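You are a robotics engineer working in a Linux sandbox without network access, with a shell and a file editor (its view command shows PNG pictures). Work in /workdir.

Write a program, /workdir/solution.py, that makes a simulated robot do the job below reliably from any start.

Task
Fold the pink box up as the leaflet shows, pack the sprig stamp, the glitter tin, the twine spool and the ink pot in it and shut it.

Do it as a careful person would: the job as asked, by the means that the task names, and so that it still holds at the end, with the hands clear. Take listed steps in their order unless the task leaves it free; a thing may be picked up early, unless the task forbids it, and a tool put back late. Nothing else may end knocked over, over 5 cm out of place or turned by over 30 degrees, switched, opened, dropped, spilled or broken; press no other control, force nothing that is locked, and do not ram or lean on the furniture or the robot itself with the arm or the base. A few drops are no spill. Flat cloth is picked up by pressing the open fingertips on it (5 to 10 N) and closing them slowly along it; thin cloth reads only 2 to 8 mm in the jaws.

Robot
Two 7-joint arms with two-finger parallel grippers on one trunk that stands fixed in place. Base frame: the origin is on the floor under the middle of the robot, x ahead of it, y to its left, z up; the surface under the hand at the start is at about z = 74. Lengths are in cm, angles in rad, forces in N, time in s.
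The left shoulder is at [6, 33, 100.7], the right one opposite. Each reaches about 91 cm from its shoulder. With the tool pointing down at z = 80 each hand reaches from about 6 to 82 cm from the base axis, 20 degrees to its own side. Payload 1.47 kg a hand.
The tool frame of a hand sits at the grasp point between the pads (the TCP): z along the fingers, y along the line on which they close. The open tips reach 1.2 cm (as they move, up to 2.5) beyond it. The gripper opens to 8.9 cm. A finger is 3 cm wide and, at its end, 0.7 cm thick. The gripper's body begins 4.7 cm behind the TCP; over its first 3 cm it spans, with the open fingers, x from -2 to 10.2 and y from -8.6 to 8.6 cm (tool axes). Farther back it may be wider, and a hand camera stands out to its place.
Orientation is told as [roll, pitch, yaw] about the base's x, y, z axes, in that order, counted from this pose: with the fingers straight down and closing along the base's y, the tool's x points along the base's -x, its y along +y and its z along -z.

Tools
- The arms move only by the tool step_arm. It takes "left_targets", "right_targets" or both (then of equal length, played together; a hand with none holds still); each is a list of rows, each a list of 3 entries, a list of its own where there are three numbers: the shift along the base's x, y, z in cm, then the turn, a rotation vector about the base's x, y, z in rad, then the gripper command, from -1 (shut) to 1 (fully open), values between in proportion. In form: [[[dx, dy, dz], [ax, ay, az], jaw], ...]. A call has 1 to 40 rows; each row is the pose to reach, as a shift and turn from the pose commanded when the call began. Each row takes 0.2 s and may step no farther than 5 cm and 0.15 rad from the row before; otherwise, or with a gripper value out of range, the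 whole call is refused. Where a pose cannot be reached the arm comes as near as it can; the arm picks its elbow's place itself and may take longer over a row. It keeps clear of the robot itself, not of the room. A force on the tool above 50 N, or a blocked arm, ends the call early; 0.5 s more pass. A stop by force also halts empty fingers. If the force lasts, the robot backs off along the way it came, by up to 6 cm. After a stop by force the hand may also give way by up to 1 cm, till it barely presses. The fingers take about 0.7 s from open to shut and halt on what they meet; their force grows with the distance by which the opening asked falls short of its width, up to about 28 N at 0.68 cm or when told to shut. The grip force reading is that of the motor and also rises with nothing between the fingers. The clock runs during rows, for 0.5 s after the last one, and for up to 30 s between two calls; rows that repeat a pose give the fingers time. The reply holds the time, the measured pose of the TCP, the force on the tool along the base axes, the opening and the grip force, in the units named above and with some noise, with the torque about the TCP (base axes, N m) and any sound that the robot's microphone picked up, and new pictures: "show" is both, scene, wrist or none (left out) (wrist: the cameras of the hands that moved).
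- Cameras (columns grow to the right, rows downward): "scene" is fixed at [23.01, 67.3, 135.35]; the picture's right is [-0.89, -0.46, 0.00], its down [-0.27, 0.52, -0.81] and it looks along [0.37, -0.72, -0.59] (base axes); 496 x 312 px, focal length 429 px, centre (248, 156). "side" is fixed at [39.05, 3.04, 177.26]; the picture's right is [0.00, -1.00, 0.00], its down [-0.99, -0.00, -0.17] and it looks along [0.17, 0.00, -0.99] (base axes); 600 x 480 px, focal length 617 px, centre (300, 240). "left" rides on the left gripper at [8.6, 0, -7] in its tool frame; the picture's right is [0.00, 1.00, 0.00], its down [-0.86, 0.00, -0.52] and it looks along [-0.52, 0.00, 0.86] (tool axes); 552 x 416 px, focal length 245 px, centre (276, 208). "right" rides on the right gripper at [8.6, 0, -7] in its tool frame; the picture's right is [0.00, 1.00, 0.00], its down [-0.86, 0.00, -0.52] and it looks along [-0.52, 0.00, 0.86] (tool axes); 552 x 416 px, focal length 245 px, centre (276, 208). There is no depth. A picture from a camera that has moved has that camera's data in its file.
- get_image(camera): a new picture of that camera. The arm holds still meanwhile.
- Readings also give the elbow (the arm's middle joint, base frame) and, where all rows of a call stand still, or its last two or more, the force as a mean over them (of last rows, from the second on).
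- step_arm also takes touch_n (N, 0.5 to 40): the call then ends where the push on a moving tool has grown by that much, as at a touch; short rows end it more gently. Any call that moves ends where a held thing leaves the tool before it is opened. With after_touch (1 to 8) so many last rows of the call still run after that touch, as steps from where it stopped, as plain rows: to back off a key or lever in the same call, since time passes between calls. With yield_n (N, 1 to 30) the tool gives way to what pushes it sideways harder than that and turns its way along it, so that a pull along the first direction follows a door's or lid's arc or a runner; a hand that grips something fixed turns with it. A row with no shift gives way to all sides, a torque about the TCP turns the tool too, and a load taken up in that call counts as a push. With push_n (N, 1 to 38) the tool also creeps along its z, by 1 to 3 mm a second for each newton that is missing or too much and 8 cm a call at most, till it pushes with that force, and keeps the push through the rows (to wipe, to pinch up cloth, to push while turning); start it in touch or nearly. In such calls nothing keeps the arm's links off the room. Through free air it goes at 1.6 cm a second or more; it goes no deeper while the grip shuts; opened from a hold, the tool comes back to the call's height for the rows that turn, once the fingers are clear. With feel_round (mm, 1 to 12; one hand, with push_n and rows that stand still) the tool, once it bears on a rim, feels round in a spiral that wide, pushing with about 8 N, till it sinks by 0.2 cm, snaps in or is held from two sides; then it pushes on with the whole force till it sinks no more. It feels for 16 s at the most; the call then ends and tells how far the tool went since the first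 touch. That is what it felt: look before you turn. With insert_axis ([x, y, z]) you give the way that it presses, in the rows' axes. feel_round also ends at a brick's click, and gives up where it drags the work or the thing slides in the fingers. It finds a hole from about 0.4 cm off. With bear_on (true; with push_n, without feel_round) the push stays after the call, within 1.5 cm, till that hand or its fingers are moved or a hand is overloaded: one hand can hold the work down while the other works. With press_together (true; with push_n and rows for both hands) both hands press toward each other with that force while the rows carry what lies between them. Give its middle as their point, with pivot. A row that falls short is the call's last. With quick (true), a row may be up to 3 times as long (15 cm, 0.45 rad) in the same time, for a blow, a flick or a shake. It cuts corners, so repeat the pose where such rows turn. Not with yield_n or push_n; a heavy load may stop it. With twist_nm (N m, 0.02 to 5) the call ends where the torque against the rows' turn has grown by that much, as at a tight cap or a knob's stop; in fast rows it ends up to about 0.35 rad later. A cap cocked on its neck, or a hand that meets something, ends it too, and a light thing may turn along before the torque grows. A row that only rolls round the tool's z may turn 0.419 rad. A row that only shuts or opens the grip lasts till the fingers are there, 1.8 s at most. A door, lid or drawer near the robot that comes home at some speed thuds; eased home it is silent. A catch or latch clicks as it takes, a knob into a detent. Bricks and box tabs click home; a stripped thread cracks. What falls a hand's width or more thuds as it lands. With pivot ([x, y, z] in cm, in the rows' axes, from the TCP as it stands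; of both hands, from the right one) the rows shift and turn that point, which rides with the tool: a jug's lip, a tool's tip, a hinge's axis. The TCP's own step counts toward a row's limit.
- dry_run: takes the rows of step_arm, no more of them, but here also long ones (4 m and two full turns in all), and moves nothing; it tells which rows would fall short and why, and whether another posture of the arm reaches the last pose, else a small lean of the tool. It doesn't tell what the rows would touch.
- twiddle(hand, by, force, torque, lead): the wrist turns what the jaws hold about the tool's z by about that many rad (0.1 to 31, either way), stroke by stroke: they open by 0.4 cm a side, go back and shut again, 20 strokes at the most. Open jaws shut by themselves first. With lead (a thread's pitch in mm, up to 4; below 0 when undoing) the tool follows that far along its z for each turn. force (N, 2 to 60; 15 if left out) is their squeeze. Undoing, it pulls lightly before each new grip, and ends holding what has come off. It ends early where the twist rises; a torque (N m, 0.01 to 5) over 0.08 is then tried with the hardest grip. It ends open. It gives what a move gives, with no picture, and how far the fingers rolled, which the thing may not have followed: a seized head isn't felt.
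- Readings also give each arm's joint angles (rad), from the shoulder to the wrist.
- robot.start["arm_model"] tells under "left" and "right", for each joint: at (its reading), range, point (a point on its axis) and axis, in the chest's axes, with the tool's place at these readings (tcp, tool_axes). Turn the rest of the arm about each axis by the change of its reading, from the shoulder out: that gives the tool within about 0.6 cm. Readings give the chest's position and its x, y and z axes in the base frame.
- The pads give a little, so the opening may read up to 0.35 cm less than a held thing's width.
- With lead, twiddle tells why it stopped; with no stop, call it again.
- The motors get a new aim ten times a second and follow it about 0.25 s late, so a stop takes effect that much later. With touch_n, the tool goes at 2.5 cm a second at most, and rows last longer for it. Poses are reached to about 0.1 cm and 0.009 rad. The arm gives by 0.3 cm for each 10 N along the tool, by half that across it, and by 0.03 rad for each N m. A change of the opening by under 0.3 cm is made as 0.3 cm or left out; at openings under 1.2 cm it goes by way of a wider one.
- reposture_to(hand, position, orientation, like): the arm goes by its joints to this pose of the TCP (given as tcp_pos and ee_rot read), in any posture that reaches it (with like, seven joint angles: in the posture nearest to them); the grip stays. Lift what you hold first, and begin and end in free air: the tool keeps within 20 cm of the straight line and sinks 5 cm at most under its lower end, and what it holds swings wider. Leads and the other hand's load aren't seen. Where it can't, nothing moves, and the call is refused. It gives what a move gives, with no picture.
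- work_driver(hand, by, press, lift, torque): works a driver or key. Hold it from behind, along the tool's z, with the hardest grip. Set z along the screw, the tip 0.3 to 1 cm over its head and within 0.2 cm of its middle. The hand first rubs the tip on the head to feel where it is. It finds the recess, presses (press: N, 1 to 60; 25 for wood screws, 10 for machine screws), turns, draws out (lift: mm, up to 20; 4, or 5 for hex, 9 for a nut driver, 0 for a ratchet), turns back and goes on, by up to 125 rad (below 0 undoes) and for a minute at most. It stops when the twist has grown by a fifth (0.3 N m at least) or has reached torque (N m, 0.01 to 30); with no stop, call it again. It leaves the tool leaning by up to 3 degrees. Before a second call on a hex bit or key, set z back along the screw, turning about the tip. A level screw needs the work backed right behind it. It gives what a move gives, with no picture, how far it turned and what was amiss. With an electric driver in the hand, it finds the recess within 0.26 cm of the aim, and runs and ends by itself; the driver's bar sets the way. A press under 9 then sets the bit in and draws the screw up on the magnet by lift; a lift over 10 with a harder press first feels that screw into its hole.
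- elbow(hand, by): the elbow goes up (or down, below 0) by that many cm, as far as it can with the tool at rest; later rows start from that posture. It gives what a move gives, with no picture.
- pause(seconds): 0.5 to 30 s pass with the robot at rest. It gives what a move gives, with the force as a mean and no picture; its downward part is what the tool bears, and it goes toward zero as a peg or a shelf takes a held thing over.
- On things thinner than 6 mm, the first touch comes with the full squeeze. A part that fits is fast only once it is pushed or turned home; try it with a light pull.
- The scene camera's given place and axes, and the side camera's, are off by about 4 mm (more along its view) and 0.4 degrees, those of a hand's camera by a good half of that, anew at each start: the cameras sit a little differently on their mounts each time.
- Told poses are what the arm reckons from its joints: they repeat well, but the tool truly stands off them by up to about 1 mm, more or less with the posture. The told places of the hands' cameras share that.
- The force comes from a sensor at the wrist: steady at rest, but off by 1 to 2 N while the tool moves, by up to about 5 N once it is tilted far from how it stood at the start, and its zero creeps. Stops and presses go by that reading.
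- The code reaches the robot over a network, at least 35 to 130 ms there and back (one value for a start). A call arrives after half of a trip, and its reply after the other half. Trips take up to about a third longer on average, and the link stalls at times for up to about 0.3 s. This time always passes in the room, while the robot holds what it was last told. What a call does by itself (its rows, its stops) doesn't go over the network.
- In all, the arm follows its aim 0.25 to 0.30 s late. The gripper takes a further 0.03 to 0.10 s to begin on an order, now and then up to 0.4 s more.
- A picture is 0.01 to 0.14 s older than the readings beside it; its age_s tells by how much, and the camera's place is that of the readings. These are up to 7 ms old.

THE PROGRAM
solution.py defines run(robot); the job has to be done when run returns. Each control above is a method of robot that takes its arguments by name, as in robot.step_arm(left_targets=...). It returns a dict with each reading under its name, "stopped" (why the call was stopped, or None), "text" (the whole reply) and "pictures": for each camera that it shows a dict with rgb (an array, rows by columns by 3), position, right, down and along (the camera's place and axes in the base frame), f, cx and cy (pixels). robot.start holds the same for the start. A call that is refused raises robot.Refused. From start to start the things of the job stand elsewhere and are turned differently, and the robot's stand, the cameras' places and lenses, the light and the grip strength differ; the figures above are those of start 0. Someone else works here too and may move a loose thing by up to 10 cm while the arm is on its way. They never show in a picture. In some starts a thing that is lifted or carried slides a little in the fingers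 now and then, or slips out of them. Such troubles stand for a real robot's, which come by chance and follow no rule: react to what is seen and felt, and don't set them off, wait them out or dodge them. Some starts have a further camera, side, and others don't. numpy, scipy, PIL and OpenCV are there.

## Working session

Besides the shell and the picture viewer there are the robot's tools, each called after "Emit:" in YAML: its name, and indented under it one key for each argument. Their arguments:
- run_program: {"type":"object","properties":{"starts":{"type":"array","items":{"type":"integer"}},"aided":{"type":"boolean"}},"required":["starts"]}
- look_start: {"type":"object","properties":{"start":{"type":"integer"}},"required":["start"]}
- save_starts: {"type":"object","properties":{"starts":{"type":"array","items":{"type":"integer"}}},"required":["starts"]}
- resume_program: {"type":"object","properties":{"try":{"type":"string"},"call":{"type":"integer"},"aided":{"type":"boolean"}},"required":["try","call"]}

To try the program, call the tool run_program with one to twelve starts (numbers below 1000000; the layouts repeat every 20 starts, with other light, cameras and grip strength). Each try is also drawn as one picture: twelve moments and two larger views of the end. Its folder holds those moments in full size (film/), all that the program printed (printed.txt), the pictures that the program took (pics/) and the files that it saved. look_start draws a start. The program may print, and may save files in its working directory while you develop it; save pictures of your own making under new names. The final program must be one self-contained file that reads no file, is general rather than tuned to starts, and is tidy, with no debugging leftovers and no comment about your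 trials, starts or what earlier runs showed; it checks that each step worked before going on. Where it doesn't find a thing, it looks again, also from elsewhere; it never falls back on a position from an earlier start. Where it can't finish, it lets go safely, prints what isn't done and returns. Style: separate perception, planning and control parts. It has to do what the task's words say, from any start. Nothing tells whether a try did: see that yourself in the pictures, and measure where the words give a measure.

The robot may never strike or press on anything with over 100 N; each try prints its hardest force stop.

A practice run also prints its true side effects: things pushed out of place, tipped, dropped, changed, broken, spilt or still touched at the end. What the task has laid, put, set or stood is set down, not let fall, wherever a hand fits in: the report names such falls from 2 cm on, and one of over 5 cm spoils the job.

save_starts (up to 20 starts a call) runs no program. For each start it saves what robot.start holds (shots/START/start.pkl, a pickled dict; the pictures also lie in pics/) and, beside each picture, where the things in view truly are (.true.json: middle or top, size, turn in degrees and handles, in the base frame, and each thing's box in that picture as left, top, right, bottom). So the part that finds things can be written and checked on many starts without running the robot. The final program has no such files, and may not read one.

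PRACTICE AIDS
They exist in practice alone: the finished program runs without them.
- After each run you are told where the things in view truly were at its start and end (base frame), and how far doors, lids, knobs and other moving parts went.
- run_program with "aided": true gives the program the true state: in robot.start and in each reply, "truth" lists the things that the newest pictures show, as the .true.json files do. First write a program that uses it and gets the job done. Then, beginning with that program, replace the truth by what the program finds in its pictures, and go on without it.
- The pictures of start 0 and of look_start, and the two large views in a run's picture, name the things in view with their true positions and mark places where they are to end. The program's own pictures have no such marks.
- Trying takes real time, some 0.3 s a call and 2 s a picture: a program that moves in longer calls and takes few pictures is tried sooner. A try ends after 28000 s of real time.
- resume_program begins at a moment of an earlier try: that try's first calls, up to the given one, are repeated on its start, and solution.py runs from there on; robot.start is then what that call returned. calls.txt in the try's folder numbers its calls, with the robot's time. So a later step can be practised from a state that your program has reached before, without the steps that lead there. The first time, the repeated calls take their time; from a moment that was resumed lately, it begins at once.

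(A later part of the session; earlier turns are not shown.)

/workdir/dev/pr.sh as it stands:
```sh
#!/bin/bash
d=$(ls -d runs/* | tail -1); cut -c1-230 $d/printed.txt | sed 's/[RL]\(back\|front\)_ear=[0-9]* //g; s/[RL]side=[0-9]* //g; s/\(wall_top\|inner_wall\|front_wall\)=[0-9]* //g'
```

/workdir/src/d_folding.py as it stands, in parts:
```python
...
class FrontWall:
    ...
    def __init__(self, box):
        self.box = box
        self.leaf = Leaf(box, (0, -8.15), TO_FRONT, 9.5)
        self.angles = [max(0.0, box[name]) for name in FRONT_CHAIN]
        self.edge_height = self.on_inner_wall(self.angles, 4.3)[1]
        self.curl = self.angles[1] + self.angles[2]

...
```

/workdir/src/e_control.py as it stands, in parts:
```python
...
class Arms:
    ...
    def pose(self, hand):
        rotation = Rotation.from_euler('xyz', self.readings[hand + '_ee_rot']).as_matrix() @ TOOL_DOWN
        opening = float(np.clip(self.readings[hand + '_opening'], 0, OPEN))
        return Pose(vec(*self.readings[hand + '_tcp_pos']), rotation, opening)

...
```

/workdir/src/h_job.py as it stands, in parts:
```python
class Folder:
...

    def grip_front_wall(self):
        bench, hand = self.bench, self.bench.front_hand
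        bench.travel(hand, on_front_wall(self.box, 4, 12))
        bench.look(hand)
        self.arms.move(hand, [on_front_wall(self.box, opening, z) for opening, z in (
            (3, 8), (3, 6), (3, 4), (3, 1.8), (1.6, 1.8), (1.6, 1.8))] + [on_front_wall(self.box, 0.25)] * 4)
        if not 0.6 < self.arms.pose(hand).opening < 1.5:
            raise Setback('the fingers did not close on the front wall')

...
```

Emit:
run_program:
  starts: [0,3,7,9,10,12,13,15]
  aided: true

```text
start 0: the program ran to its end; ended at 902 s after 371 calls; force stops 0; side effects: none; picture: runs/058_start0/film.png
truly, at the start (base frame, cm): pink box middle [54.3, -2.1, 74.1], turned 157.0 degrees; sprig stamp middle [63.8, -23.6, 75.1], turned 163.0 degrees; pink box inside top [54.2, -2.3, 74.3], turned 157.0 degrees; glitter tin middle [68.3, 29.3, 75.0], turned -11.0 degrees; twine spool middle [73.9, -31.1, 75.0], turned -50.0 degrees; ink pot middle [59.1, 29.6, 75.0], turned 159.0 degrees; pink box lid middle [46.4, -20.9, 74.1], turned to -0.0 degrees (shut 90.0, open 0.0); pink box right lid wing middle [37.1, -17.3, 74.1], turned to 0.0 degrees (shut 90.0, open 0.0); pink box right front ear middle [48.4, 11.9, 74.1], turned to -0.0 degrees (shut 90.0, open 0.0); pink box lid flap middle [42.7, -29.6, 74.1], turned to 0.0 degrees (shut 90.0, open 0.0); pink box back wall middle [50.2, -11.8, 74.1], turned to -0.0 degrees (shut 90.0, open 0.0); pink box right back ear middle [40.2, -7.5, 74.1], turned to 0.0 degrees (shut 90.0, open 0.0); pink box left lid wing middle [55.4, -25.0, 74.1], turned to 0.0 degrees (shut 90.0, open 0.0); pink box right side middle [44.2, 2.1, 74.1], turned to 0.0 degrees (shut 90.0, open 0.0); pink box wall top middle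 [59.3, 9.9, 74.1], turned to -0.0 degrees (shut 90.0, open 0.0); pink box inner wall middle [60.3, 12.2, 74.1], turned to 0.0 degrees (shut 90.0, open 0.0)
truly, at the end (base frame, cm): pink box middle [55.9, 7.3, 74.1], turned 179.0 degrees; sprig stamp middle [55.6, -43.2, 75.1], turned 165.0 degrees; pink box inside top [55.9, 7.2, 74.3], turned 179.0 degrees; glitter tin middle [49.3, 38.6, 75.0], turned -11.0 degrees; twine spool middle [66.2, -41.8, 75.0], turned -50.0 degrees; ink pot middle [59.9, 38.5, 75.1], turned 160.0 degrees; pink box lid flap middle [55.3, -21.8, 78.3], turned to 29.6 degrees (shut 90.0, open 0.0); pink box right lid wing middle [47.4, -12.7, 77.8], turned to 92.9 degrees (shut 90.0, open 0.0); pink box right front ear middle [50.3, 15.3, 76.5], turned to 89.6 degrees (shut 90.0, open 0.0); pink box wall top middle [56.1, 15.2, 78.7], turned to 83.4 degrees (shut 90.0, open 0.0); pink box front wall middle [56.1, 15.5, 76.4], turned to 89.4 degrees (shut 90.0, open 0.0); pink box inner wall middle [56.1, 14.8, 76.5], turned to 95.6 degrees (shut 90.0, open 0.0); pink box right side middle [47.2, 7.5, 76.4], turned to 88.7 degrees (shut 90.0, open 0.0); pink box lid middle [55.5, -12.8, 76.0], turned to -0.4 degrees (shut 90.0, open 0.0); pink box left front ear middle [61.9, 15.1, 76.5], turned to 89.6 degrees (shut 90.0, open 0.0); pink box left lid wing middle [63.6, -13.0, 77.8], turned to 93.8 degrees (shut 90.0, open 0.0)
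truly, parts that move: pink box lid turns from 90 (shut) to 0 (open) degrees: -0 at the start, -0.7 to 1.1 on the way, -0.4 at the end; pink box right lid wing turns from 90 (shut) to 0 (open) degrees: 0 at the start, 0 to 155.3 on the way, 92.9 at the end; pink box right front ear turns from 90 (shut) to 0 (open) degrees: -0 at the start, -0 to 150.8 on the way, 89.6 at the end; pink box lid flap turns from 90 (shut) to 0 (open) degrees: 0 at the start, 0 to 58.2 on the way, 29.6 at the end; pink box back wall turns from 90 (shut) to 0 (open) degrees: -0 at the start, -0.1 to 28.1 on the way, 9.2 at the end; pink box right back ear turns from 90 (shut) to 0 (open) degrees: 0 at the start, 0 to 151.2 on the way, 83.4 at the end; pink box left lid wing turns from 90 (shut) to 0 (open) degrees: 0 at the start, -0.1 to 156.9 on the way, 93.8 at the end; pink box right side turns from 90 (shut) to 0 (open) degrees: 0 at the start, 0 to 92.2 on the way, 88.7 at the end
Could not lay the blank square yet: stopped in row 3 (right hand): the held thing left the tool; the commanded pose is now the measured one
Could not raise the sides and roll the front wall in yet: the inner wall has sprung out
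Could not raise the sides and roll the front wall in yet: the fingers did not close on the front wall
Could not fold the wings and the flap up yet: the flap does not come up
end call 371 t 902 views 82

start 3: the program ran to its end; ended at 807 s after 325 calls; force stops 0; side effects: none; picture: runs/058_start3/film.png
truly, at the start (base frame, cm): pink box middle [48.9, 0.7, 74.1], turned 9.0 degrees; sprig stamp middle [74.0, -37.1, 75.1], turned 151.0 degrees; pink box inside top [48.8, 0.9, 74.3], turned 9.0 degrees; glitter tin middle [68.0, 3.6, 75.0], turned -170.0 degrees; twine spool middle [54.7, -28.9, 75.0], turned -58.0 degrees; ink pot middle [71.4, 31.8, 75.0], turned 12.0 degrees; pink box back wall middle [47.2, 11.0, 74.1], turned to -0.0 degrees (shut 90.0, open 0.0); pink box lid middle [45.6, 20.8, 74.1], turned to 0.0 degrees (shut 90.0, open 0.0); pink box left back ear middle [36.5, 9.2, 74.1], turned to 0.0 degrees (shut 90.0, open 0.0); pink box left lid wing middle [35.8, 19.5, 74.1], turned to 0.0 degrees (shut 90.0, open 0.0); pink box right back ear middle [58.0, 12.7, 74.1], turned to 0.0 degrees (shut 90.0, open 0.0); pink box right lid wing middle [55.4, 22.6, 74.1], turned to 0.0 degrees (shut 90.0, open 0.0); pink box left side middle [38.1, -1.0, 74.1], turned to 0.0 degrees (shut 90.0, open 0.0); pink box lid flap middle [44.1, 30.1, 74.1], turned to 0.0 degrees (shut 90.0, open 0.0); pink box right side middle [59.6, 2.4, 74.1], turned to 0.0 degrees (shut 90.0, open 0.0); pink box left front ear middle [39.8, -11.6, 74.1], turned to -0.0 degrees (shut 90.0, open 0.0)
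truly, at the end (base frame, cm): pink box middle [51.8, -7.2, 74.2], turned 2.0 degrees; sprig stamp middle [74.0, -37.1, 75.1], turned 151.0 degrees; pink box inside top [51.8, -7.0, 74.3], turned 2.0 degrees; glitter tin middle [56.7, 43.0, 75.0], turned -170.0 degrees; twine spool middle [54.2, -38.7, 75.0], turned -57.0 degrees; ink pot middle [65.9, 37.1, 75.1], turned 12.0 degrees; pink box left front ear middle [44.0, -15.3, 77.7], turned to 89.6 degrees (shut 90.0, open 0.0); pink box inner wall middle [52.2, -16.9, 79.2], turned to 43.7 degrees (shut 90.0, open 0.0); pink box wall top middle [52.2, -18.7, 77.5], turned to 54.6 degrees (shut 90.0, open 0.0); pink box lid flap middle [50.7, 22.6, 74.2], turned to 0.0 degrees (shut 90.0, open 0.0); pink box front wall middle [52.2, -17.0, 75.7], turned to 41.6 degrees (shut 90.0, open 0.0); pink box left lid wing middle [41.1, 13.0, 74.2], turned to 0.1 degrees (shut 90.0, open 0.0); pink box left side middle [41.6, -7.6, 75.8], turned to 47.0 degrees (shut 90.0, open 0.0); pink box lid middle [51.0, 13.1, 74.1], turned to 0.1 degrees (shut 90.0, open 0.0); pink box right front ear middle [60.1, -14.7, 77.7], turned to 89.6 degrees (shut 90.0, open 0.0); pink box left back ear middle [43.1, 1.0, 77.5], turned to 73.2 degrees (shut 90.0, open 0.0)
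truly, parts that move: pink box back wall turns from 90 (shut) to 0 (open) degrees: -0 at the start, -0.1 to 1.2 on the way, -0.1 at the end; pink box lid turns from 90 (shut) to 0 (open) degrees: 0 at the start, 0 to 0.1 on the way, 0.1 at the end; pink box left back ear turns from 90 (shut) to 0 (open) degrees: 0 at the start, 0 to 152.3 on the way, 73.2 at the end; pink box left lid wing turns from 90 (shut) to 0 (open) degrees: 0 at the start, 0 to 0.1 on the way, 0.1 at the end; pink box right back ear turns from 90 (shut) to 0 (open) degrees: 0 at the start, 0 to 151.9 on the way, 73.3 at the end; pink box right lid wing turns from 90 (shut) to 0 (open) degrees: 0 at the start, 0 to 0.1 on the way, 0.1 at the end; pink box left side turns from 90 (shut) to 0 (open) degrees: 0 at the start, 0 to 92.3 on the way, 47 at the end; pink box lid flap turns from 90 (shut) to 0 (open) degrees: 0 at the start, 0 to 0 on the way, 0 at the end
Could not raise the sides and roll the front wall in yet: a side has got away
Could not raise the sides and roll the front wall in yet: a side has got away
Could not raise the sides and roll the front wall in yet: the fingers did not close on the front wall
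Could not raise the sides and roll the front wall in yet: a side has got away
Not done: raise the sides and roll the front wall in; fold the wings and the flap up; raise the back wall; pack the items; shut the lid
end call 325 t 807 views 69

start 7: the program ran to its end; ended at 1086 s after 459 calls; force stops 0; side effects: none; picture: runs/058_start7/film.png
truly, at the start (base frame, cm): pink box middle [39.0, -2.5, 74.1], turned 173.0 degrees; sprig stamp middle [56.5, 0.8, 75.1], turned 175.0 degrees; pink box inside top [39.0, -2.7, 74.3], turned 173.0 degrees; glitter tin middle [60.8, 34.0, 75.0], turned -115.0 degrees; twine spool middle [52.6, -20.1, 75.0], turned 68.0 degrees; ink pot middle [45.7, 31.7, 75.0], turned 129.0 degrees; pink box inner wall middle [41.0, 12.9, 74.1], turned to 0.0 degrees (shut 90.0, open 0.0); pink box wall top middle [40.6, 10.4, 74.1], turned to -0.0 degrees (shut 90.0, open 0.0); pink box front wall middle [40.3, 7.8, 74.1], turned to -0.0 degrees (shut 90.0, open 0.0); pink box left front ear middle [51.2, 6.7, 74.1], turned to -0.0 degrees (shut 90.0, open 0.0); pink box back wall middle [37.7, -12.8, 74.1], turned to -0.0 degrees (shut 90.0, open 0.0); pink box right front ear middle [29.5, 9.5, 74.1], turned to -0.0 degrees (shut 90.0, open 0.0); pink box right back ear middle [26.9, -11.4, 74.1], turned to 0.0 degrees (shut 90.0, open 0.0); pink box lid middle [36.5, -22.7, 74.1], turned to 0.0 degrees (shut 90.0, open 0.0); pink box left back ear middle [48.5, -14.2, 74.1], turned to 0.0 degrees (shut 90.0, open 0.0); pink box right side middle [28.2, -1.1, 74.1], turned to 0.0 degrees (shut 90.0, open 0.0)
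truly, at the end (base frame, cm): pink box middle [40.5, 6.8, 74.1], turned 179.0 degrees; sprig stamp middle [42.1, 40.3, 75.1], turned 169.0 degrees; pink box inside top [40.5, 6.7, 74.3], turned 179.0 degrees; glitter tin middle [36.9, 3.6, 75.3], turned -71.0 degrees; twine spool middle [61.7, -26.9, 75.0], turned 67.0 degrees; ink pot middle [44.3, 9.3, 75.4], turned -170.0 degrees; pink box lid flap middle [40.2, -15.8, 89.5], turned to 43.3 degrees (shut 90.0, open 0.0); pink box lid middle [40.3, -10.2, 82.5], turned to 0.2 degrees (shut 90.0, open 0.0); pink box right lid wing middle [32.2, -9.1, 83.9], turned to 94.9 degrees (shut 90.0, open 0.0); pink box left lid wing middle [48.4, -9.3, 83.9], turned to 94.5 degrees (shut 90.0, open 0.0); pink box wall top middle [40.5, 14.7, 78.7], turned to 81.6 degrees (shut 90.0, open 0.0); pink box front wall middle [40.5, 15.0, 76.4], turned to 89.4 degrees (shut 90.0, open 0.0); pink box inner wall middle [40.5, 14.3, 76.5], turned to 97.4 degrees (shut 90.0, open 0.0); pink box right front ear middle [34.7, 14.7, 76.5], turned to 89.6 degrees (shut 90.0, open 0.0); pink box left front ear middle [46.4, 14.6, 76.5], turned to 89.6 degrees (shut 90.0, open 0.0); pink box right side middle [31.8, 6.9, 76.4], turned to 88.7 degrees (shut 90.0, open 0.0)
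truly, parts that move: pink box inner wall turns from 90 (shut) to 0 (open) degrees: 0 at the start, 0 to 113.5 on the way, 97.4 at the end; pink box wall top turns from 90 (shut) to 0 (open) degrees: -0 at the start, -0 to 89.2 on the way, 81.6 at the end; pink box front wall turns from 90 (shut) to 0 (open) degrees: -0 at the start, -0 to 90.6 on the way, 89.4 at the end; pink box left front ear turns from 90 (shut) to 0 (open) degrees: -0 at the start, -0 to 150.2 on the way, 89.6 at the end; pink box back wall turns from 90 (shut) to 0 (open) degrees: -0 at the start, -0.2 to 43.2 on the way, 43.2 at the end; pink box right front ear turns from 90 (shut) to 0 (open) degrees: -0 at the start, -0 to 151.1 on the way, 89.6 at the end; pink box right back ear turns from 90 (shut) to 0 (open) degrees: 0 at the start, 0 to 149.8 on the way, 89.2 at the end; pink box lid turns from 90 (shut) to 0 (open) degrees: 0 at the start, -0.8 to 12.9 on the way, 0.2 at the end
Could not raise the sides and roll the front wall in yet: a side has got away
Could not raise the sides and roll the front wall in yet: the inner wall has sprung out
Could not fold the wings and the flap up yet: the right hand fell short by 10.1 cm and 1.70 rad
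While drawing back: the left hand fell short by 8.1 cm and 0.00 rad
While drawing back: the right hand fell short by 9.0 cm and 0.00 rad
Could not pack the items yet: the sprig stamp is not where it was
end call 459 t 1086 views 103

start 9: the program ran to its end; ended at 964 s after 410 calls; force stops 0; side effects: none; picture: runs/058_start9/film.png
truly, at the start (base frame, cm): pink box middle [41.5, 0.2, 74.1], turned -19.0 degrees; sprig stamp middle [55.9, -16.9, 75.1], turned -49.0 degrees; pink box inside top [41.5, 0.4, 74.3], turned -19.0 degrees; glitter tin middle [78.2, 25.5, 75.0], turned -30.0 degrees; twine spool middle [34.7, -27.8, 75.0], turned -116.0 degrees; ink pot middle [57.9, 34.9, 75.0], turned -145.0 degrees; pink box lid flap middle [51.4, 28.3, 74.1], turned to 0.0 degrees (shut 90.0, open 0.0); pink box lid middle [48.2, 19.4, 74.1], turned to 0.0 degrees (shut 90.0, open 0.0); pink box left lid wing middle [39.0, 22.9, 74.1], turned to 0.0 degrees (shut 90.0, open 0.0); pink box right front ear middle [48.2, -13.5, 74.1], turned to -0.0 degrees (shut 90.0, open 0.0); pink box wall top middle [37.2, -12.1, 74.1], turned to -0.0 degrees (shut 90.0, open 0.0); pink box right lid wing middle [57.7, 16.3, 74.1], turned to 0.0 degrees (shut 90.0, open 0.0); pink box inner wall middle [36.3, -14.5, 74.1], turned to 0.0 degrees (shut 90.0, open 0.0); pink box front wall middle [38.0, -9.6, 74.1], turned to -0.0 degrees (shut 90.0, open 0.0); pink box back wall middle [45.0, 10.0, 74.1], turned to -0.0 degrees (shut 90.0, open 0.0); pink box left back ear middle [34.7, 13.6, 74.1], turned to 0.0 degrees (shut 90.0, open 0.0)
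truly, at the end (base frame, cm): pink box middle [46.4, -7.9, 74.1], turned -1.0 degrees; sprig stamp middle [50.1, -4.5, 75.4], turned 180.0 degrees; pink box inside top [46.4, -7.7, 74.3], turned -1.0 degrees; glitter tin middle [42.6, -4.9, 75.3], turned 25.0 degrees; twine spool middle [42.8, -10.7, 75.3], turned -171.0 degrees; ink pot middle [50.0, -10.5, 75.4], turned -88.0 degrees; pink box wall top middle [46.3, -15.7, 78.7], turned to 84.1 degrees (shut 90.0, open 0.0); pink box left front ear middle [40.5, -15.6, 76.4], turned to 89.6 degrees (shut 90.0, open 0.0); pink box front wall middle [46.3, -16.1, 76.4], turned to 89.4 degrees (shut 90.0, open 0.0); pink box inner wall middle [46.3, -15.4, 76.5], turned to 94.9 degrees (shut 90.0, open 0.0); pink box lid flap middle [46.3, -14.9, 76.3], turned to 85.2 degrees (shut 90.0, open 0.0); pink box right front ear middle [52.1, -15.8, 76.4], turned to 89.6 degrees (shut 90.0, open 0.0); pink box lid middle [46.4, -7.2, 78.4], turned to 94.5 degrees (shut 90.0, open 0.0); pink box left lid wing middle [38.3, -7.3, 76.7], turned to 94.0 degrees (shut 90.0, open 0.0); pink box left side middle [37.7, -7.8, 76.4], turned to 89.5 degrees (shut 90.0, open 0.0); pink box right lid wing middle [54.6, -7.5, 76.6], turned to 91.5 degrees (shut 90.0, open 0.0)
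truly, parts that move: pink box lid flap turns from 90 (shut) to 0 (open) degrees: 0 at the start, 0 to 114 on the way, 85.2 at the end; pink box lid turns from 90 (shut) to 0 (open) degrees: 0 at the start, -0.7 to 94.5 on the way, 94.5 at the end; pink box left lid wing turns from 90 (shut) to 0 (open) degrees: 0 at the start, 0 to 158.2 on the way, 94 at the end; pink box right front ear turns from 90 (shut) to 0 (open) degrees: -0 at the start, -0 to 151.7 on the way, 89.6 at the end; pink box wall top turns from 90 (shut) to 0 (open) degrees: -0 at the start, -0 to 88.5 on the way, 84.1 at the end; pink box right lid wing turns from 90 (shut) to 0 (open) degrees: 0 at the start, 0 to 153.9 on the way, 91.5 at the end; pink box inner wall turns from 90 (shut) to 0 (open) degrees: 0 at the start, -1.5 to 111.3 on the way, 94.9 at the end; pink box front wall turns from 90 (shut) to 0 (open) degrees: -0 at the start, -0 to 90.6 on the way, 89.4 at the end
The box is folded, packed and shut.
end call 410 t 964 views 98

start 10: the program ran to its end; ended at 980 s after 416 calls; force stops 0; side effects: none; picture: runs/058_start10/film.png
truly, at the start (base frame, cm): pink box middle [56.8, 12.9, 74.1], turned -177.0 degrees; sprig stamp middle [67.4, -38.0, 75.1], turned -50.0 degrees; pink box inside top [56.8, 12.7, 74.3], turned -177.0 degrees; glitter tin middle [60.8, 41.2, 75.0], turned -101.0 degrees; twine spool middle [68.7, -28.4, 75.0], turned -7.0 degrees; ink pot middle [93.1, 31.7, 75.0], turned -117.0 degrees; pink box right lid wing middle [48.1, -8.3, 74.1], turned to 0.0 degrees (shut 90.0, open 0.0); pink box lid flap middle [58.5, -16.8, 74.1], turned to 0.0 degrees (shut 90.0, open 0.0); pink box lid middle [58.0, -7.4,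 74.1], turned to 0.0 degrees (shut 90.0, open 0.0); pink box right back ear middle [46.5, 1.9, 74.1], turned to 0.0 degrees (shut 90.0, open 0.0); pink box back wall middle [57.4, 2.5, 74.1], turned to -0.0 degrees (shut 90.0, open 0.0); pink box right front ear middle [45.2, 22.9, 74.1], turned to -0.0 degrees (shut 90.0, open 0.0); pink box left lid wing middle [67.9, -7.1, 74.1], turned to 0.0 degrees (shut 90.0, open 0.0); pink box right side middle [45.9, 12.2, 74.1], turned to 0.0 degrees (shut 90.0, open 0.0); pink box wall top middle [56.0, 25.9, 74.1], turned to -0.0 degrees (shut 90.0, open 0.0); pink box front wall middle [56.1, 23.3, 74.1], turned to -0.0 degrees (shut 90.0, open 0.0)
truly, at the end (base frame, cm): pink box middle [57.0, 7.1, 74.1], turned 179.0 degrees; sprig stamp middle [67.4, -38.0, 75.1], turned -50.0 degrees; pink box inside top [57.0, 7.0, 74.3], turned 179.0 degrees; glitter tin middle [60.8, 41.2, 75.0], turned -101.0 degrees; twine spool middle [46.1, -38.6, 75.0], turned -7.0 degrees; ink pot middle [93.1, 31.7, 75.0], turned -117.0 degrees; pink box lid flap middle [56.6, -22.0, 78.5], turned to 28.3 degrees (shut 90.0, open 0.0); pink box right lid wing middle [48.5, -12.9, 77.9], turned to 91.3 degrees (shut 90.0, open 0.0); pink box right front ear middle [51.2, 15.0, 76.5], turned to 89.6 degrees (shut 90.0, open 0.0); pink box wall top middle [57.1, 15.0, 78.7], turned to 86.8 degrees (shut 90.0, open 0.0); pink box front wall middle [57.1, 15.3, 76.4], turned to 89.3 degrees (shut 90.0, open 0.0); pink box inner wall middle [57.1, 14.6, 76.5], turned to 92.2 degrees (shut 90.0, open 0.0); pink box right side middle [48.3, 7.2, 76.4], turned to 88.9 degrees (shut 90.0, open 0.0); pink box lid middle [56.7, -13.0, 76.2],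 turned to -0.4 degrees (shut 90.0, open 0.0); pink box left front ear middle [62.9, 14.9, 76.5], turned to 89.6 degrees (shut 90.0, open 0.0); pink box left lid wing middle [64.8, -13.1, 77.9], turned to 93.2 degrees (shut 90.0, open 0.0)
truly, parts that move: pink box right lid wing turns from 90 (shut) to 0 (open) degrees: 0 at the start, 0 to 152.7 on the way, 91.3 at the end; pink box lid flap turns from 90 (shut) to 0 (open) degrees: 0 at the start, 0 to 56 on the way, 28.3 at the end; pink box lid turns from 90 (shut) to 0 (open) degrees: 0 at the start, -0.7 to 0.1 on the way, -0.4 at the end; pink box right back ear turns from 90 (shut) to 0 (open) degrees: 0 at the start, 0 to 151.6 on the way, 89.8 at the end; pink box back wall turns from 90 (shut) to 0 (open) degrees: -0 at the start, -0.2 to 29.7 on the way, 9.7 at the end; pink box right front ear turns from 90 (shut) to 0 (open) degrees: -0 at the start, -0 to 151.1 on the way, 89.6 at the end; pink box left lid wing turns from 90 (shut) to 0 (open) degrees: 0 at the start, 0 to 155.8 on the way, 93.2 at the end; pink box right side turns from 90 (shut) to 0 (open) degrees: 0 at the start, 0 to 92 on the way, 88.9 at the end
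Could not fold the ears up yet: the right hand fell short by 23.7 cm and 3.14 rad
While drawing back: the left hand fell short by 5.4 cm and 0.01 rad
While drawing back: the right hand fell short by 6.3 cm and 0.01 rad
Could not raise the sides and roll the front wall in yet: a side has got away
Could not fold the wings and the flap up yet: the flap does not come up
Could not fold the wings and the flap up yet: the flap does not come up
end call 416 t 980 views 97

start 12: the program ran to its end; ended at 955 s after 365 calls; force stops 0; side effects: none; picture: runs/058_start12/film.png
truly, at the start (base frame, cm): pink box middle [41.0, 4.2, 74.1], turned -175.0 degrees; sprig stamp middle [56.5, -31.7, 75.1], turned -47.0 degrees; pink box inside top [41.1, 4.0, 74.3], turned -175.0 degrees; glitter tin middle [38.3, 29.3, 75.0], turned -52.0 degrees; twine spool middle [70.1, -28.7, 75.0], turned -1.0 degrees; ink pot middle [63.0, 28.6, 75.0], turned -55.0 degrees; pink box wall top middle [39.9, 17.2, 74.1], turned to -0.0 degrees (shut 90.0, open 0.0); pink box front wall middle [40.1, 14.6, 74.1], turned to -0.0 degrees (shut 90.0, open 0.0); pink box inner wall middle [39.6, 19.7, 74.1], turned to 0.0 degrees (shut 90.0, open 0.0); pink box left front ear middle [50.9, 15.8, 74.1], turned to -0.0 degrees (shut 90.0, open 0.0); pink box left side middle [51.9, 5.2, 74.1], turned to 0.0 degrees (shut 90.0, open 0.0); pink box right front ear middle [29.2, 13.9, 74.1], turned to -0.0 degrees (shut 90.0, open 0.0); pink box lid middle [42.9, -16.0, 74.1], turned to 0.0 degrees (shut 90.0, open 0.0); pink box right side middle [30.2, 3.2, 74.1], turned to 0.0 degrees (shut 90.0, open 0.0); pink box left lid wing middle [52.8, -15.4, 74.1], turned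 to 0.0 degrees (shut 90.0, open 0.0); pink box lid flap middle [43.7, -25.4, 74.1], turned to 0.0 degrees (shut 90.0, open 0.0)
truly, at the end (base frame, cm): pink box middle [41.7, 0.6, 74.2], turned 180.0 degrees; sprig stamp middle [57.2, -37.4, 75.1], turned -46.0 degrees; pink box inside top [41.7, 0.4, 74.3], turned 180.0 degrees; glitter tin middle [38.5, 38.6, 75.0], turned -52.0 degrees; twine spool middle [70.1, -28.7, 75.0], turned -1.0 degrees; ink pot middle [63.0, 28.6, 75.0], turned -55.0 degrees; pink box lid flap middle [41.6, -29.2, 74.2], turned to 0.0 degrees (shut 90.0, open 0.0); pink box inner wall middle [41.8, 16.0, 75.6], turned to 0.9 degrees (shut 90.0, open 0.0); pink box lid middle [41.6, -19.8, 74.2], turned to -0.0 degrees (shut 90.0, open 0.0); pink box right lid wing middle [31.7, -20.0, 74.2], turned to 0.1 degrees (shut 90.0, open 0.0); pink box wall top middle [41.8, 13.5, 75.1], turned to 0.8 degrees (shut 90.0, open 0.0); pink box right front ear middle [34.1, 8.5, 77.7], turned to 88.0 degrees (shut 90.0, open 0.0); pink box left lid wing middle [51.6, -20.1, 74.2], turned to 0.1 degrees (shut 90.0, open 0.0); pink box left front ear middle [49.5, 8.4, 77.7], turned to 89.9 degrees (shut 90.0, open 0.0); pink box right back ear middle [33.8, -7.2, 77.5], turned to 90.8 degrees (shut 90.0, open 0.0); pink box front wall middle [41.8, 11.0, 74.6], turned to 10.7 degrees (shut 90.0, open 0.0)
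truly, parts that move: pink box wall top turns from 90 (shut) to 0 (open) degrees: -0 at the start, -0.5 to 12 on the way, 0.8 at the end; pink box front wall turns from 90 (shut) to 0 (open) degrees: -0 at the start, -0 to 32.2 on the way, 10.7 at the end; pink box inner wall turns from 90 (shut) to 0 (open) degrees: 0 at the start, -0.2 to 10.6 on the way, 0.9 at the end; pink box left front ear turns from 90 (shut) to 0 (open) degrees: -0 at the start, -0 to 151.6 on the way, 89.9 at the end; pink box left side turns from 90 (shut) to 0 (open) degrees: 0 at the start, 0 to 92 on the way, 53.6 at the end; pink box right front ear turns from 90 (shut) to 0 (open) degrees: -0 at the start, -0 to 151.1 on the way, 88 at the end; pink box lid turns from 90 (shut) to 0 (open) degrees: 0 at the start, -0.1 to 0.1 on the way, -0 at the end; pink box right side turns from 90 (shut) to 0 (open) degrees: 0 at the start, 0 to 92.1 on the way, 53.6 at the end
Could not raise the sides and roll the front wall in yet: a side has got away
Could not raise the sides and roll the front wall in yet: the inner wall does not curl over
Could not raise the sides and roll the front wall in yet: a side has got away
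Could not raise the sides and roll the front wall in yet: a side has got away
Not done: raise the sides and roll the front wall in; fold the wings and the flap up; raise the back wall; pack the items; shut the lid
end call 365 t 955 views 79

start 13: the program ran to its end; ended at 1355 s after 621 calls; force stops 0; side effects: none; picture: runs/058_start13/film.png
truly, at the start (base frame, cm): pink box middle [59.0, 4.8, 74.1], turned 144.0 degrees; sprig stamp middle [65.7, -34.3, 75.1], turned -86.0 degrees; pink box inside top [58.9, 4.6, 74.3], turned 144.0 degrees; glitter tin middle [80.9, 36.6, 75.0], turned 85.0 degrees; twine spool middle [77.8, -20.0, 75.0], turned 135.0 degrees; ink pot middle [54.8, 32.2, 75.0], turned 10.0 degrees; pink box lid flap middle [41.4, -19.2, 74.1], turned to 0.0 degrees (shut 90.0, open 0.0); pink box lid middle [47.0, -11.6, 74.1], turned to -0.0 degrees (shut 90.0, open 0.0); pink box right side middle [50.2, 11.2, 74.1], turned to 0.0 degrees (shut 90.0, open 0.0); pink box right lid wing middle [38.8, -6.0, 74.1], turned to 0.0 degrees (shut 90.0, open 0.0); pink box left lid wing middle [54.8, -17.7, 74.1], turned to 0.0 degrees (shut 90.0, open 0.0); pink box right front ear middle [56.5, 19.8, 74.1], turned to -0.0 degrees (shut 90.0, open 0.0); pink box back wall middle [52.8, -3.6, 74.1], turned to -0.0 degrees (shut 90.0, open 0.0); pink box right back ear middle [44.1, 2.9, 74.1], turned to 0.0 degrees (shut 90.0, open 0.0); pink box left back ear middle [61.6, -10.0, 74.1], turned to 0.0 degrees (shut 90.0, open 0.0); pink box front wall middle [65.2, 13.2, 74.1], turned to -0.0 degrees (shut 90.0, open 0.0)
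truly, at the end (base frame, cm): pink box middle [59.4, 8.1, 74.1], turned 180.0 degrees; sprig stamp middle [62.8, 5.2, 75.4], turned 179.0 degrees; pink box inside top [59.4, 7.9, 74.3], turned 180.0 degrees; twine spool middle [55.7, 10.9, 75.3], turned 80.0 degrees; pink box right front ear middle [53.7, 16.0, 76.4], turned to 89.6 degrees (shut 90.0, open 0.0); pink box wall top middle [59.5, 15.9, 78.7], turned to 81.9 degrees (shut 90.0, open 0.0); pink box right side middle [50.7, 8.1, 76.4], turned to 89.5 degrees (shut 90.0, open 0.0); pink box right lid wing middle [51.2, 7.7, 76.7], turned to 90.5 degrees (shut 90.0, open 0.0); pink box front wall middle [59.5, 16.3, 76.4], turned to 89.4 degrees (shut 90.0, open 0.0); pink box inner wall middle [59.5, 15.5, 76.5], turned to 97.1 degrees (shut 90.0, open 0.0); pink box lid flap middle [59.5, 15.1, 76.3], turned to 85.1 degrees (shut 90.0, open 0.0); pink box lid middle [59.4, 7.4, 78.4], turned to 94.5 degrees (shut 90.0, open 0.0); pink box left front ear middle [65.3, 15.9, 76.4], turned to 89.6 degrees (shut 90.0, open 0.0)
truly, parts that move: pink box lid flap turns from 90 (shut) to 0 (open) degrees: 0 at the start, 0 to 115.3 on the way, 85.1 at the end; pink box lid turns from 90 (shut) to 0 (open) degrees: -0 at the start, -0.6 to 94.5 on the way, 94.5 at the end; pink box right side turns from 90 (shut) to 0 (open) degrees: 0 at the start, 0 to 92.1 on the way, 89.5 at the end; pink box right lid wing turns from 90 (shut) to 0 (open) degrees: 0 at the start, 0 to 152.1 on the way, 90.5 at the end; pink box left lid wing turns from 90 (shut) to 0 (open) degrees: 0 at the start, -0.1 to 156.8 on the way, 93.3 at the end; pink box right front ear turns from 90 (shut) to 0 (open) degrees: -0 at the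 start, -0 to 151.6 on the way, 89.6 at the end; pink box back wall turns from 90 (shut) to 0 (open) degrees: -0 at the start, -0.2 to 90.6 on the way, 87.4 at the end; pink box right back ear turns from 90 (shut) to 0 (open) degrees: 0 at the start, 0 to 151.8 on the way, 89.6 at the end
Could not raise the sides and roll the front wall in yet: a side has got away
Could not raise the sides and roll the front wall in yet: a side has got away
Could not fold the wings and the flap up yet: the flap does not come up
The box is folded, packed and shut.
end call 621 t 1355 views 136

start 15: the program ran to its end; ended at 764 s after 319 calls; force stops 0; side effects: none; picture: runs/058_start15/film.png
truly, at the start (base frame, cm): pink box middle [43.3, -9.5, 74.1], turned -15.0 degrees; sprig stamp middle [73.8, -35.5, 75.1], turned 130.0 degrees; pink box inside top [43.4, -9.3, 74.3], turned -15.0 degrees; glitter tin middle [65.5, 24.0, 75.0], turned 121.0 degrees; twine spool middle [40.3, -34.8, 75.0], turned 122.0 degrees; ink pot middle [34.9, 27.0, 75.0], turned 45.0 degrees; pink box right front ear middle [51.1, -22.6, 74.1], turned to -0.0 degrees (shut 90.0, open 0.0); pink box inner wall middle [39.3, -24.5, 74.1], turned to 0.0 degrees (shut 90.0, open 0.0); pink box wall top middle [40.0, -22.1, 74.1], turned to -0.0 degrees (shut 90.0, open 0.0); pink box front wall middle [40.7, -19.6, 74.1], turned to -0.0 degrees (shut 90.0, open 0.0); pink box right side middle [53.9, -12.3, 74.1], turned to 0.0 degrees (shut 90.0, open 0.0); pink box left front ear middle [30.1, -17.0, 74.1], turned to -0.0 degrees (shut 90.0, open 0.0); pink box left lid wing middle [39.0, 13.0, 74.1], turned to 0.0 degrees (shut 90.0, open 0.0); pink box left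 side middle [32.8, -6.7, 74.1], turned to 0.0 degrees (shut 90.0, open 0.0); pink box left back ear middle [35.5, 3.3, 74.1], turned to 0.0 degrees (shut 90.0, open 0.0); pink box lid middle [48.5, 10.2, 74.1], turned to 0.0 degrees (shut 90.0, open 0.0)
truly, at the end (base frame, cm): pink box middle [42.0, -8.0, 74.2], turned -2.0 degrees; sprig stamp middle [73.8, -35.5, 75.1], turned 130.0 degrees; pink box inside top [42.0, -7.9, 74.3], turned -2.0 degrees; glitter tin middle [65.5, 24.0, 75.0], turned 121.0 degrees; twine spool middle [40.9, -38.5, 75.0], turned 121.0 degrees; ink pot middle [31.6, 40.3, 75.1], turned 45.0 degrees; pink box wall top middle [41.8, -15.9, 78.7], turned to 82.7 degrees (shut 90.0, open 0.0); pink box front wall middle [41.8, -16.2, 76.4], turned to 89.4 degrees (shut 90.0, open 0.0); pink box inner wall middle [41.8, -15.5, 76.5], turned to 96.3 degrees (shut 90.0, open 0.0); pink box left front ear middle [36.0, -15.7, 76.5], turned to 89.9 degrees (shut 90.0, open 0.0); pink box right front ear middle [47.6, -16.0, 76.5], turned to 89.9 degrees (shut 90.0, open 0.0); pink box lid flap middle [42.8, 21.7, 74.2], turned to 0.0 degrees (shut 90.0, open 0.0); pink box lid middle [42.6, 12.3, 74.1], turned to 0.0 degrees (shut 90.0, open 0.0); pink box left side middle [33.3, -7.8, 76.4], turned to 88.7 degrees (shut 90.0, open 0.0); pink box left lid wing middle [32.7, 12.9, 74.2], turned to 0.0 degrees (shut 90.0, open 0.0); pink box right side middle [50.7, -8.3, 76.4], turned to 88.7 degrees (shut 90.0, open 0.0)
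truly, parts that move: pink box right front ear turns from 90 (shut) to 0 (open) degrees: -0 at the start, -0 to 151.4 on the way, 89.9 at the end; pink box inner wall turns from 90 (shut) to 0 (open) degrees: 0 at the start, -1.5 to 114.3 on the way, 96.3 at the end; pink box wall top turns from 90 (shut) to 0 (open) degrees: -0 at the start, -0 to 82.8 on the way, 82.7 at the end; pink box front wall turns from 90 (shut) to 0 (open) degrees: -0 at the start, -0 to 90.5 on the way, 89.4 at the end; pink box right side turns from 90 (shut) to 0 (open) degrees: 0 at the start, 0 to 92 on the way, 88.7 at the end; pink box left front ear turns from 90 (shut) to 0 (open) degrees: -0 at the start, -0 to 152 on the way, 89.9 at the end; pink box left lid wing turns from 90 (shut) to 0 (open) degrees: 0 at the start, 0 to 0 on the way, 0 at the end; pink box left side turns from 90 (shut) to 0 (open) degrees: 0 at the start, 0 to 92 on the way, 88.7 at the end
Could not raise the sides and roll the front wall in yet: the inner wall has sprung out
Could not raise the sides and roll the front wall in yet: the inner wall has sprung out
Could not raise the sides and roll the front wall in yet: a side has got away
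Could not raise the sides and roll the front wall in yet: the left hand found nothing to press on
Not done: raise the sides and roll the front wall in; fold the wings and the flap up; raise the back wall; pack the items; shut the lid
end call 319 t 764 views 75
```

```bash
cd /workdir; for s in 3 12 15; do echo "### $s"; sed -n '/^== 2/,/^== 3/p' runs/058_start$s/log.txt | grep -v "reposture\|row 1$" | sed 's/ ±.*//; s/front_wall/a/; s/wall_top/b/; s/inner_wall/c/; s/err uv//; s/raise the sides and roll the front wall in//; s/; the commanded pose.*//' | cut -c1-170 | head -${N:-26}; done
```

```text
### 3
== 2  (call 134, t 333)
  survey v31 box [51.5 -7. ] 91.8  [-0.03 -0.08] yaw -0.2 a=2/0 b=-1/0 c=-1/-0 Fside=0/? Nside=1/0
  look v32 c141 L ag 0.99 sd 0.06  [0.1  0.02] yaw -0.1 
  look v33 c144 F ag 0.99 sd 0.05  [-0.06 -0.09] yaw 0.4 Fside=2/0
  look v34 c149 F ag 1.00 sd 0.05  [-0.09 -0.12] yaw -0.5 Nside=1/0
  look v35 c155 L ag 1.00 sd 0.06  [0.15 0.01] yaw -0.2 Fside=54/53 Nside=90/90
  look v36 c159 F ag 1.00 sd 0.05  [ 0.26 -0.05] yaw -0.4 Fside=57/53
  look v37 c164 F ag 0.98 sd 0.07  [ 0.15 -0.16] yaw -0.3 a=2/-0 b=0/-0 c=-1/-0 Fside=90/92 Nside=93/92
  look v38 c173 F ag 0.98 sd 0.04  [ 0.12 -0.16] yaw -0.3 a=1/0 b=3/-0 c=-3/0 Fside=90/92 Nside=93/92
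  look v39 c182 F ag 0.99 sd 0.05  [ 0.08 -0.13] yaw -0.4 a=2/-0 b=-5/0 c=3/0 Fside=88/92 Nside=94/92
  look v40 c191 F ag 0.99 sd 0.09  [ 0.14 -0.29] yaw -0.6 a=-6/-0 b=10/0 c=12/0 Fside=88/91 Nside=93/92 Nbe=91/101
  look v41 c200 F ag 0.99 sd 0.04  [ 0.12 -0.18] yaw -0.7 a=1/0 b=-0/0 c=-0/0 Fside=88/91 Fbe=91/98 Nside=93/92 Nbe=91/103
  look v42 c209 F ag 0.99 sd 0.06  [ 0.08 -0.21] yaw -0.6 a=-0/0 b=6/1 c=2/1 Fside=55/53 Nside=94/92 Nbe=91/107
Could not  yet: a side has got away
== 2  (call 213, t 526)
  survey v44 box [51.3 -5.1] 91.1  [ 0.02 -0.11] yaw 0.1 a=3/0 b=-3/1 c=0/1 Fside=46/? Nside=52/54
  look v45 c217 L ag 0.99 sd 0.03  [ 0.08 -0.19] yaw 0.0 
  look v46 c220 F ag 1.00 sd 0.04  [-0.07 -0.1 ] yaw -0.0 Nside=54/54
  look v47 c226 L ag 1.00 sd 0.06  [0.1  0.04] yaw -0.1 Fside=47/45 Nside=92/91
  look v48 c230 F ag 1.00 sd 0.04  [ 0.1  -0.08] yaw 0.0 Fside=48/45
  look v49 c235 F ag 0.98 sd 0.04  [ 0.12 -0.11] yaw -0.1 a=2/0 b=-1/1 c=3/1 Fside=91/92 Nside=93/92
  look v50 c244 F ag 0.99 sd 0.07  [ 0.05 -0.32] yaw -0.0 a=5/9 b=7/0 c=8/0 Fside=90/92 Nside=94/92
  look v51 c253 F ag 0.90 sd 0.17  [-0.02 -5.66] yaw -1.3 a=36/15 b=94/1 c=138/1 Fside=74/54 Nside=50/54
Could not  yet: a side has got away
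== 2  (call 257, t 628)
  survey v53 box [50.9  0.8] 92.1  [ 0.01 -0.11] yaw 0.1 a=17/15 b=-5/1 c=3/1 Fside=52/? Nside=53/?
### 12
== 2  (call 116, t 273)
  survey v27 box [41.1  6.4] -87.8  [-0.08  0.16] yaw 0.2 a=2/0 b=1/-0 c=0/0 Fside=2/? Nside=8/-0
  look v28 c123 L ag 0.99 sd 0.09  [0.22 0.1 ] yaw -0.0 Nside=8/-0
  look v29 c126 F ag 0.99 sd 0.04  [0.21 0.18] yaw 0.4 Fside=2/0 Nside=8/0
  look v30 c131 F ag 0.99 sd 0.06  [0.09 0.03] yaw 1.2 Nside=5/0
  look v31 c137 L ag 1.00 sd 0.06  [ 0.2  -0.07] yaw 0.5 Fside=53/52 Nside=92/92
  look v32 c141 F ag 0.99 sd 0.07  [0.18 0.43] yaw 0.8 Fside=54/52
  look v33 c146 F ag 0.99 sd 0.07  [0.13 0.05] yaw 0.7 a=2/-0 b=-0/-0 c=-2/-0 Fside=90/92 Nside=92/92 Nbe=90/84
  look v34 c155 F ag 0.98 sd 0.08  [ 0.12 -0.21] yaw 0.8 a=-7/0 b=11/-0 c=13/-0 Fside=90/92 Nside=91/92
  look v35 c164 F ag 0.98 sd 0.08  [ 0.18 -0.25] yaw 1.1 a=-8/0 b=12/-0 c=12/-0 Fside=90/92 Fbe=90/98 Nside=91/92
  look v36 c173 F ag 0.98 sd 0.12  [ 0.16 -0.3 ] yaw 1.2 a=6/0 b=11/-0 c=12/0 Fside=90/92 Fbe=90/104 Nside=90/91 Nbe=90/98
  look v37 c178 F ag 0.98 sd 0.06  [0.13 0.01] yaw 1.3 a=3/0 b=-2/-0 c=-1/0 Fside=90/92 Fbe=90/104 Nside=91/91 Nbe=90/98
  look v38 c187 F ag 0.98 sd 0.08  [ 0.19 -0.17] yaw 0.5 a=-2/0 b=12/0 c=14/0 Fside=90/91 Fbe=90/110 Nside=90/90 Nbe=90/104
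  look v39 c196 F ag 0.99 sd 0.09  [-0.03 -0.18] yaw -0.2 a=-3/2 b=8/1 c=12/1 Fside=90/89 Fbe=90/114 Nside=92/89 Nbe=90/108
  look v40 c205 F ag 0.97 sd 0.19  [-0.02 -1.78] yaw 0.3 a=30/2 b=7/-0 c=11/0 Fside=54/54 Nside=63/54
Could not  yet: a side has got away
== 2  (call 209, t 504)
  survey v42 box [41.5  2.4] -87.3  [-0.04  0.11] yaw 0.7 a=2/2 b=-6/-0 c=-1/0 Fside=54/? Nside=54/?
  look v43 c214 F ag 0.99 sd 0.04  [-0.08 -0.21] yaw 1.1 
  survey v45 box [41.4  6.1] -89.5  [0.   0.09] yaw 0.5 a=10/2 b=-7/-0 c=-4/0 Fside=54/? Nside=55/54
  look v46 c221 L ag 0.99 sd 0.05  [ 0.27 -0.24] yaw 0.4 
  look v47 c224 F ag 0.99 sd 0.05  [0.04 0.07] yaw 1.3 a=10/2 b=-7/-0 Nside=53/53
  look v48 c230 L ag 1.00 sd 0.06  [ 0.13 -0.07] yaw 1.0 a=10/2 b=-7/-0 Fside=54/54 Nside=92/92
  look v49 c234 F ag 0.99 sd 0.08  [0.2  0.26] yaw 1.3 a=10/2 b=-7/-0 Fside=55/54
  look v50 c239 F ag 0.99 sd 0.04  [0.19 0.01] yaw 1.3 a=4/2 b=0/-0 c=-2/0 Fside=90/92 Nside=91/92
  look v51 c248 F ag 0.97 sd 0.15  [ 0.22 -1.5 ] yaw 1.2 a=12/3 b=19/0 c=19/0 Fside=90/91 Fbe=90/99 Nside=89/90 Nbe=90/100
### 15
== 2  (call 145, t 342)
  survey v37 box [41.5 -7. ] 87.1  [-0.12  0.16] yaw 0.1 a=-0/0 b=1/-0 c=2/-0 Fside=1/? Nside=2/0
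  look v38 c150 L ag 0.99 sd 0.08  [-0.15  0.3 ] yaw 0.5 
  look v39 c153 F ag 0.99 sd 0.04  [-0.1   0.07] yaw 0.6 Fside=2/0
  look v40 c158 F ag 0.99 sd 0.04  [-0.18  0.24] yaw -0.0 Nside=1/0
  look v41 c164 L ag 1.00 sd 0.06  [-0.24  0.04] yaw 0.3 Fside=56/53 Nside=94/92
  look v42 c168 F ag 1.00 sd 0.06  [-0.18  0.32] yaw 0.7 Fside=50/53
  look v43 c173 F ag 0.98 sd 0.04  [-0.02  0.32] yaw 0.4 a=2/0 b=0/-0 c=-1/-0 Fside=90/92 Nside=91/92
  look v44 c182 F ag 0.98 sd 0.04  [-0.01  0.29] yaw 0.3 a=2/0 b=1/5 c=2/-1 Fside=90/92 Nside=91/92
  look v45 c191 F ag 0.98 sd 0.10  [-0.    0.22] yaw 0.4 a=24/22 b=10/19 c=9/1 Fside=90/92 Nside=91/92
  look v46 c196 F ag 0.98 sd 0.18  [-0.06  0.31] yaw 0.3 a=52/51 b=43/40 c=44/52 Fside=90/92 Nside=91/92
   [204] heard: click, click
  look v47 c209 F ag 0.99 sd 0.03  [-0.24  0.39] yaw 0.8 a=90/90 b=90/78 c=90/101 Fside=88/? Nside=89/?
  look v48 c213 F ag 0.98 sd 0.18  [-0.19  2.15] yaw 0.1 a=56/89 b=76/81 c=78/98 Fside=87/89 Nside=91/?
Could not  yet: the inner wall has sprung out
== 2  (call 219, t 532)
  survey v50 box [41.7 -8.2] 88.0  [-0.01  0.23] yaw -0.0 a=76/89 b=79/81 c=74/98 Fside=88/89 Nside=88/89
  look v51 c223 L ag 0.98 sd 0.10  [-0.26  1.04] yaw -0.0 a=76/89 c=74/98
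  look v52 c226 F ag 1.00 sd 0.03  [-0.17  1.14] yaw 0.2 a=76/89 c=74/98 Nside=89/89
  look v53 c232 L ag 1.00 sd 0.06  [-0.24  0.02] yaw 0.2 a=76/90 c=74/98 Fside=90/89 Nside=92/89
  look v54 c236 F ag 0.99 sd 0.03  [-0.06  1.13] yaw 0.2 a=76/90 c=74/98 Fside=89/89
  look v55 c241 F ag 0.98 sd 0.19  [-0.05  1.12] yaw 0.3 a=67/89 b=72/81 c=72/98 Fside=92/92 Nside=90/92 Nbe=91/72
  look v56 c250 F ag 0.99 sd 0.03  [-0.09  0.32] yaw 0.9 a=88/90 b=99/79 c=90/100 Fside=89/? Nside=88/? Nbe=91/72
  look v57 c254 F ag 0.98 sd 0.21  [-0.32  1.72] yaw 1.0 a=61/89 b=62/83 c=55/96 Fside=87/89 Nside=91/? Nbe=91/72
Could not  yet: the inner wall has sprung out
== 2  (call 258, t 618)
```

```bash
cd /workdir; cat > dev/st.sh <<'E'
#!/bin/bash
# st.sh run start step [maxlines]: short log of one step
cd /workdir; sed -n "/^== $3/,/^== $(($3+1))/p" runs/$1_start$2/log.txt | grep -v "reposture\|row 1$" | sed -E 's/ ±.*//; s/front_wall/a/g; s/wall_top/b/g; s/inner_wall/c/g; s/back_wall/bw/g; s/err uv //; s/^(== .) [a-z ]*/\1 /; s/Could not [a-z ]* yet/!!/; s/; the commanded pose.*//; s/  look //; s/ sd [0-9.]+//; s/ +/ /g; s/approached as far as the arm can//' | cut -c1-${W:-150} | head -${4:-60}
E
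chmod +x dev/st.sh; for s in 0 3 7 9 10 12 13 15; do echo -n "$s ears: "; dev/st.sh 058 $s 1 | grep -oE "[NF][fb]e=[-0-9]+/[-0-9?]+|!!" | sed 's/=.*\//:/' | tail -n +5 | tr '\n' ' '; echo; echo -n "   front: "; dev/st.sh 058 $s 2 200 | grep -E "^v.* F .* a=.*side.*side|!!" | sed -E 's/.* a=[-0-9]+\/([-0-9?]+) b=[-0-9]+\/([-0-9?]+) c=[-0-9]+\/([-0-9?]+).*/\1,\2,\3/; s/!!.*/!!/' | tr '\n' ' '; echo; done
```

```text
0 ears: Ffe:? Fbe:? Nfe:0 Nbe:0 Ffe:0 Ffe:89 Nfe:0 Nfe:90 Fbe:0 Fbe:91 Nbe:0 Nbe:90 
   front: 0,-0,-0 28,8,1 51,41,53 50,33,61 !! 42,41,68 !! 43,41,68 90,78,101 89,88,91 
3 ears: Ffe:0 Ffe:90 Nfe:0 Nfe:90 Fbe:0 Fbe:91 Nbe:0 Nbe:91 
   front: -0,-0,-0 0,-0,0 -0,0,0 -0,0,0 0,0,0 0,1,1 !! 0,1,1 9,0,0 15,1,1 !! 15,1,1 50,58,33 !! 42,55,44 !! 
7 ears: Ffe:0 Ffe:90 Nfe:0 Nfe:90 Fbe:0 Fbe:90 Nbe:0 Nbe:89 
   front: 0,-0,-0 -0,0,0 0,0,0 -0,1,1 1,1,1 0,1,1 1,1,1 !! 1,1,1 25,13,1 51,41,53 90,78,101 89,82,97 !! 89,82,97 89,80,99 89,89,90 
9 ears: Ffe:0 Fbe:? Nfe:0 Nbe:? Ffe:0 Ffe:91 Nfe:0 Nfe:90 Fbe:0 Fbe:91 Nbe:0 Nbe:91 
   front: 0,-0,-0 -0,5,-1 22,17,1 51,43,52 90,79,100 89,88,91 
10 ears: Ffe:0 Ffe:90 Nfe:0 Nfe:90 Fbe:0 Fbe:90 !! Ffe:90 Fbe:? Nfe:90 Nbe:0 Ffe:90 Nfe:90 Fbe:90 Nbe:0 Nbe:90 
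   front: 0,-0,-0 0,-0,0 0,-0,0 0,0,0 -0,0,0 -0,1,1 1,1,1 !! 1,1,1 29,7,1 51,41,52 90,78,100 89,90,89 
12 ears: Ffe:0 Ffe:90 Nfe:0 Nfe:90 Fbe:0 Fbe:90 Nbe:0 Nbe:91 
   front: -0,-0,-0 0,-0,-0 0,-0,-0 0,-0,0 0,-0,0 0,0,0 2,1,1 2,-0,0 !! 2,-0,0 3,0,0 3,0,0 3,0,0 3,0,0 3,0,0 3,0,0 3,0,0 !! 3,0,0 12,0,0 !! 12,0,0 11,1,1 !! 
13 ears: Ffe:? Fbe:? Nfe:0 Nbe:0 Ffe:0 Ffe:90 Nfe:0 Nfe:90 Fbe:0 Fbe:91 Nbe:0 Nbe:91 
   front: 0,-0,-0 0,-0,0 -0,0,0 0,0,0 0,0,0 -0,1,1 -0,1,1 1,1,1 !! 1,1,1 17,0,0 !! 17,0,0 51,43,52 90,78,101 89,84,96 
15 ears: Ffe:0 Fbe:? Nfe:0 Nbe:? Ffe:0 Ffe:90 Nfe:0 Nfe:91 Fbe:0 Fbe:90 Nbe:0 Nbe:89 
   front: 0,-0,-0 0,5,-1 22,19,1 51,40,52 90,78,101 89,81,98 !! 89,81,98 90,79,100 89,83,96 !! 89,83,96 !! !! 
```

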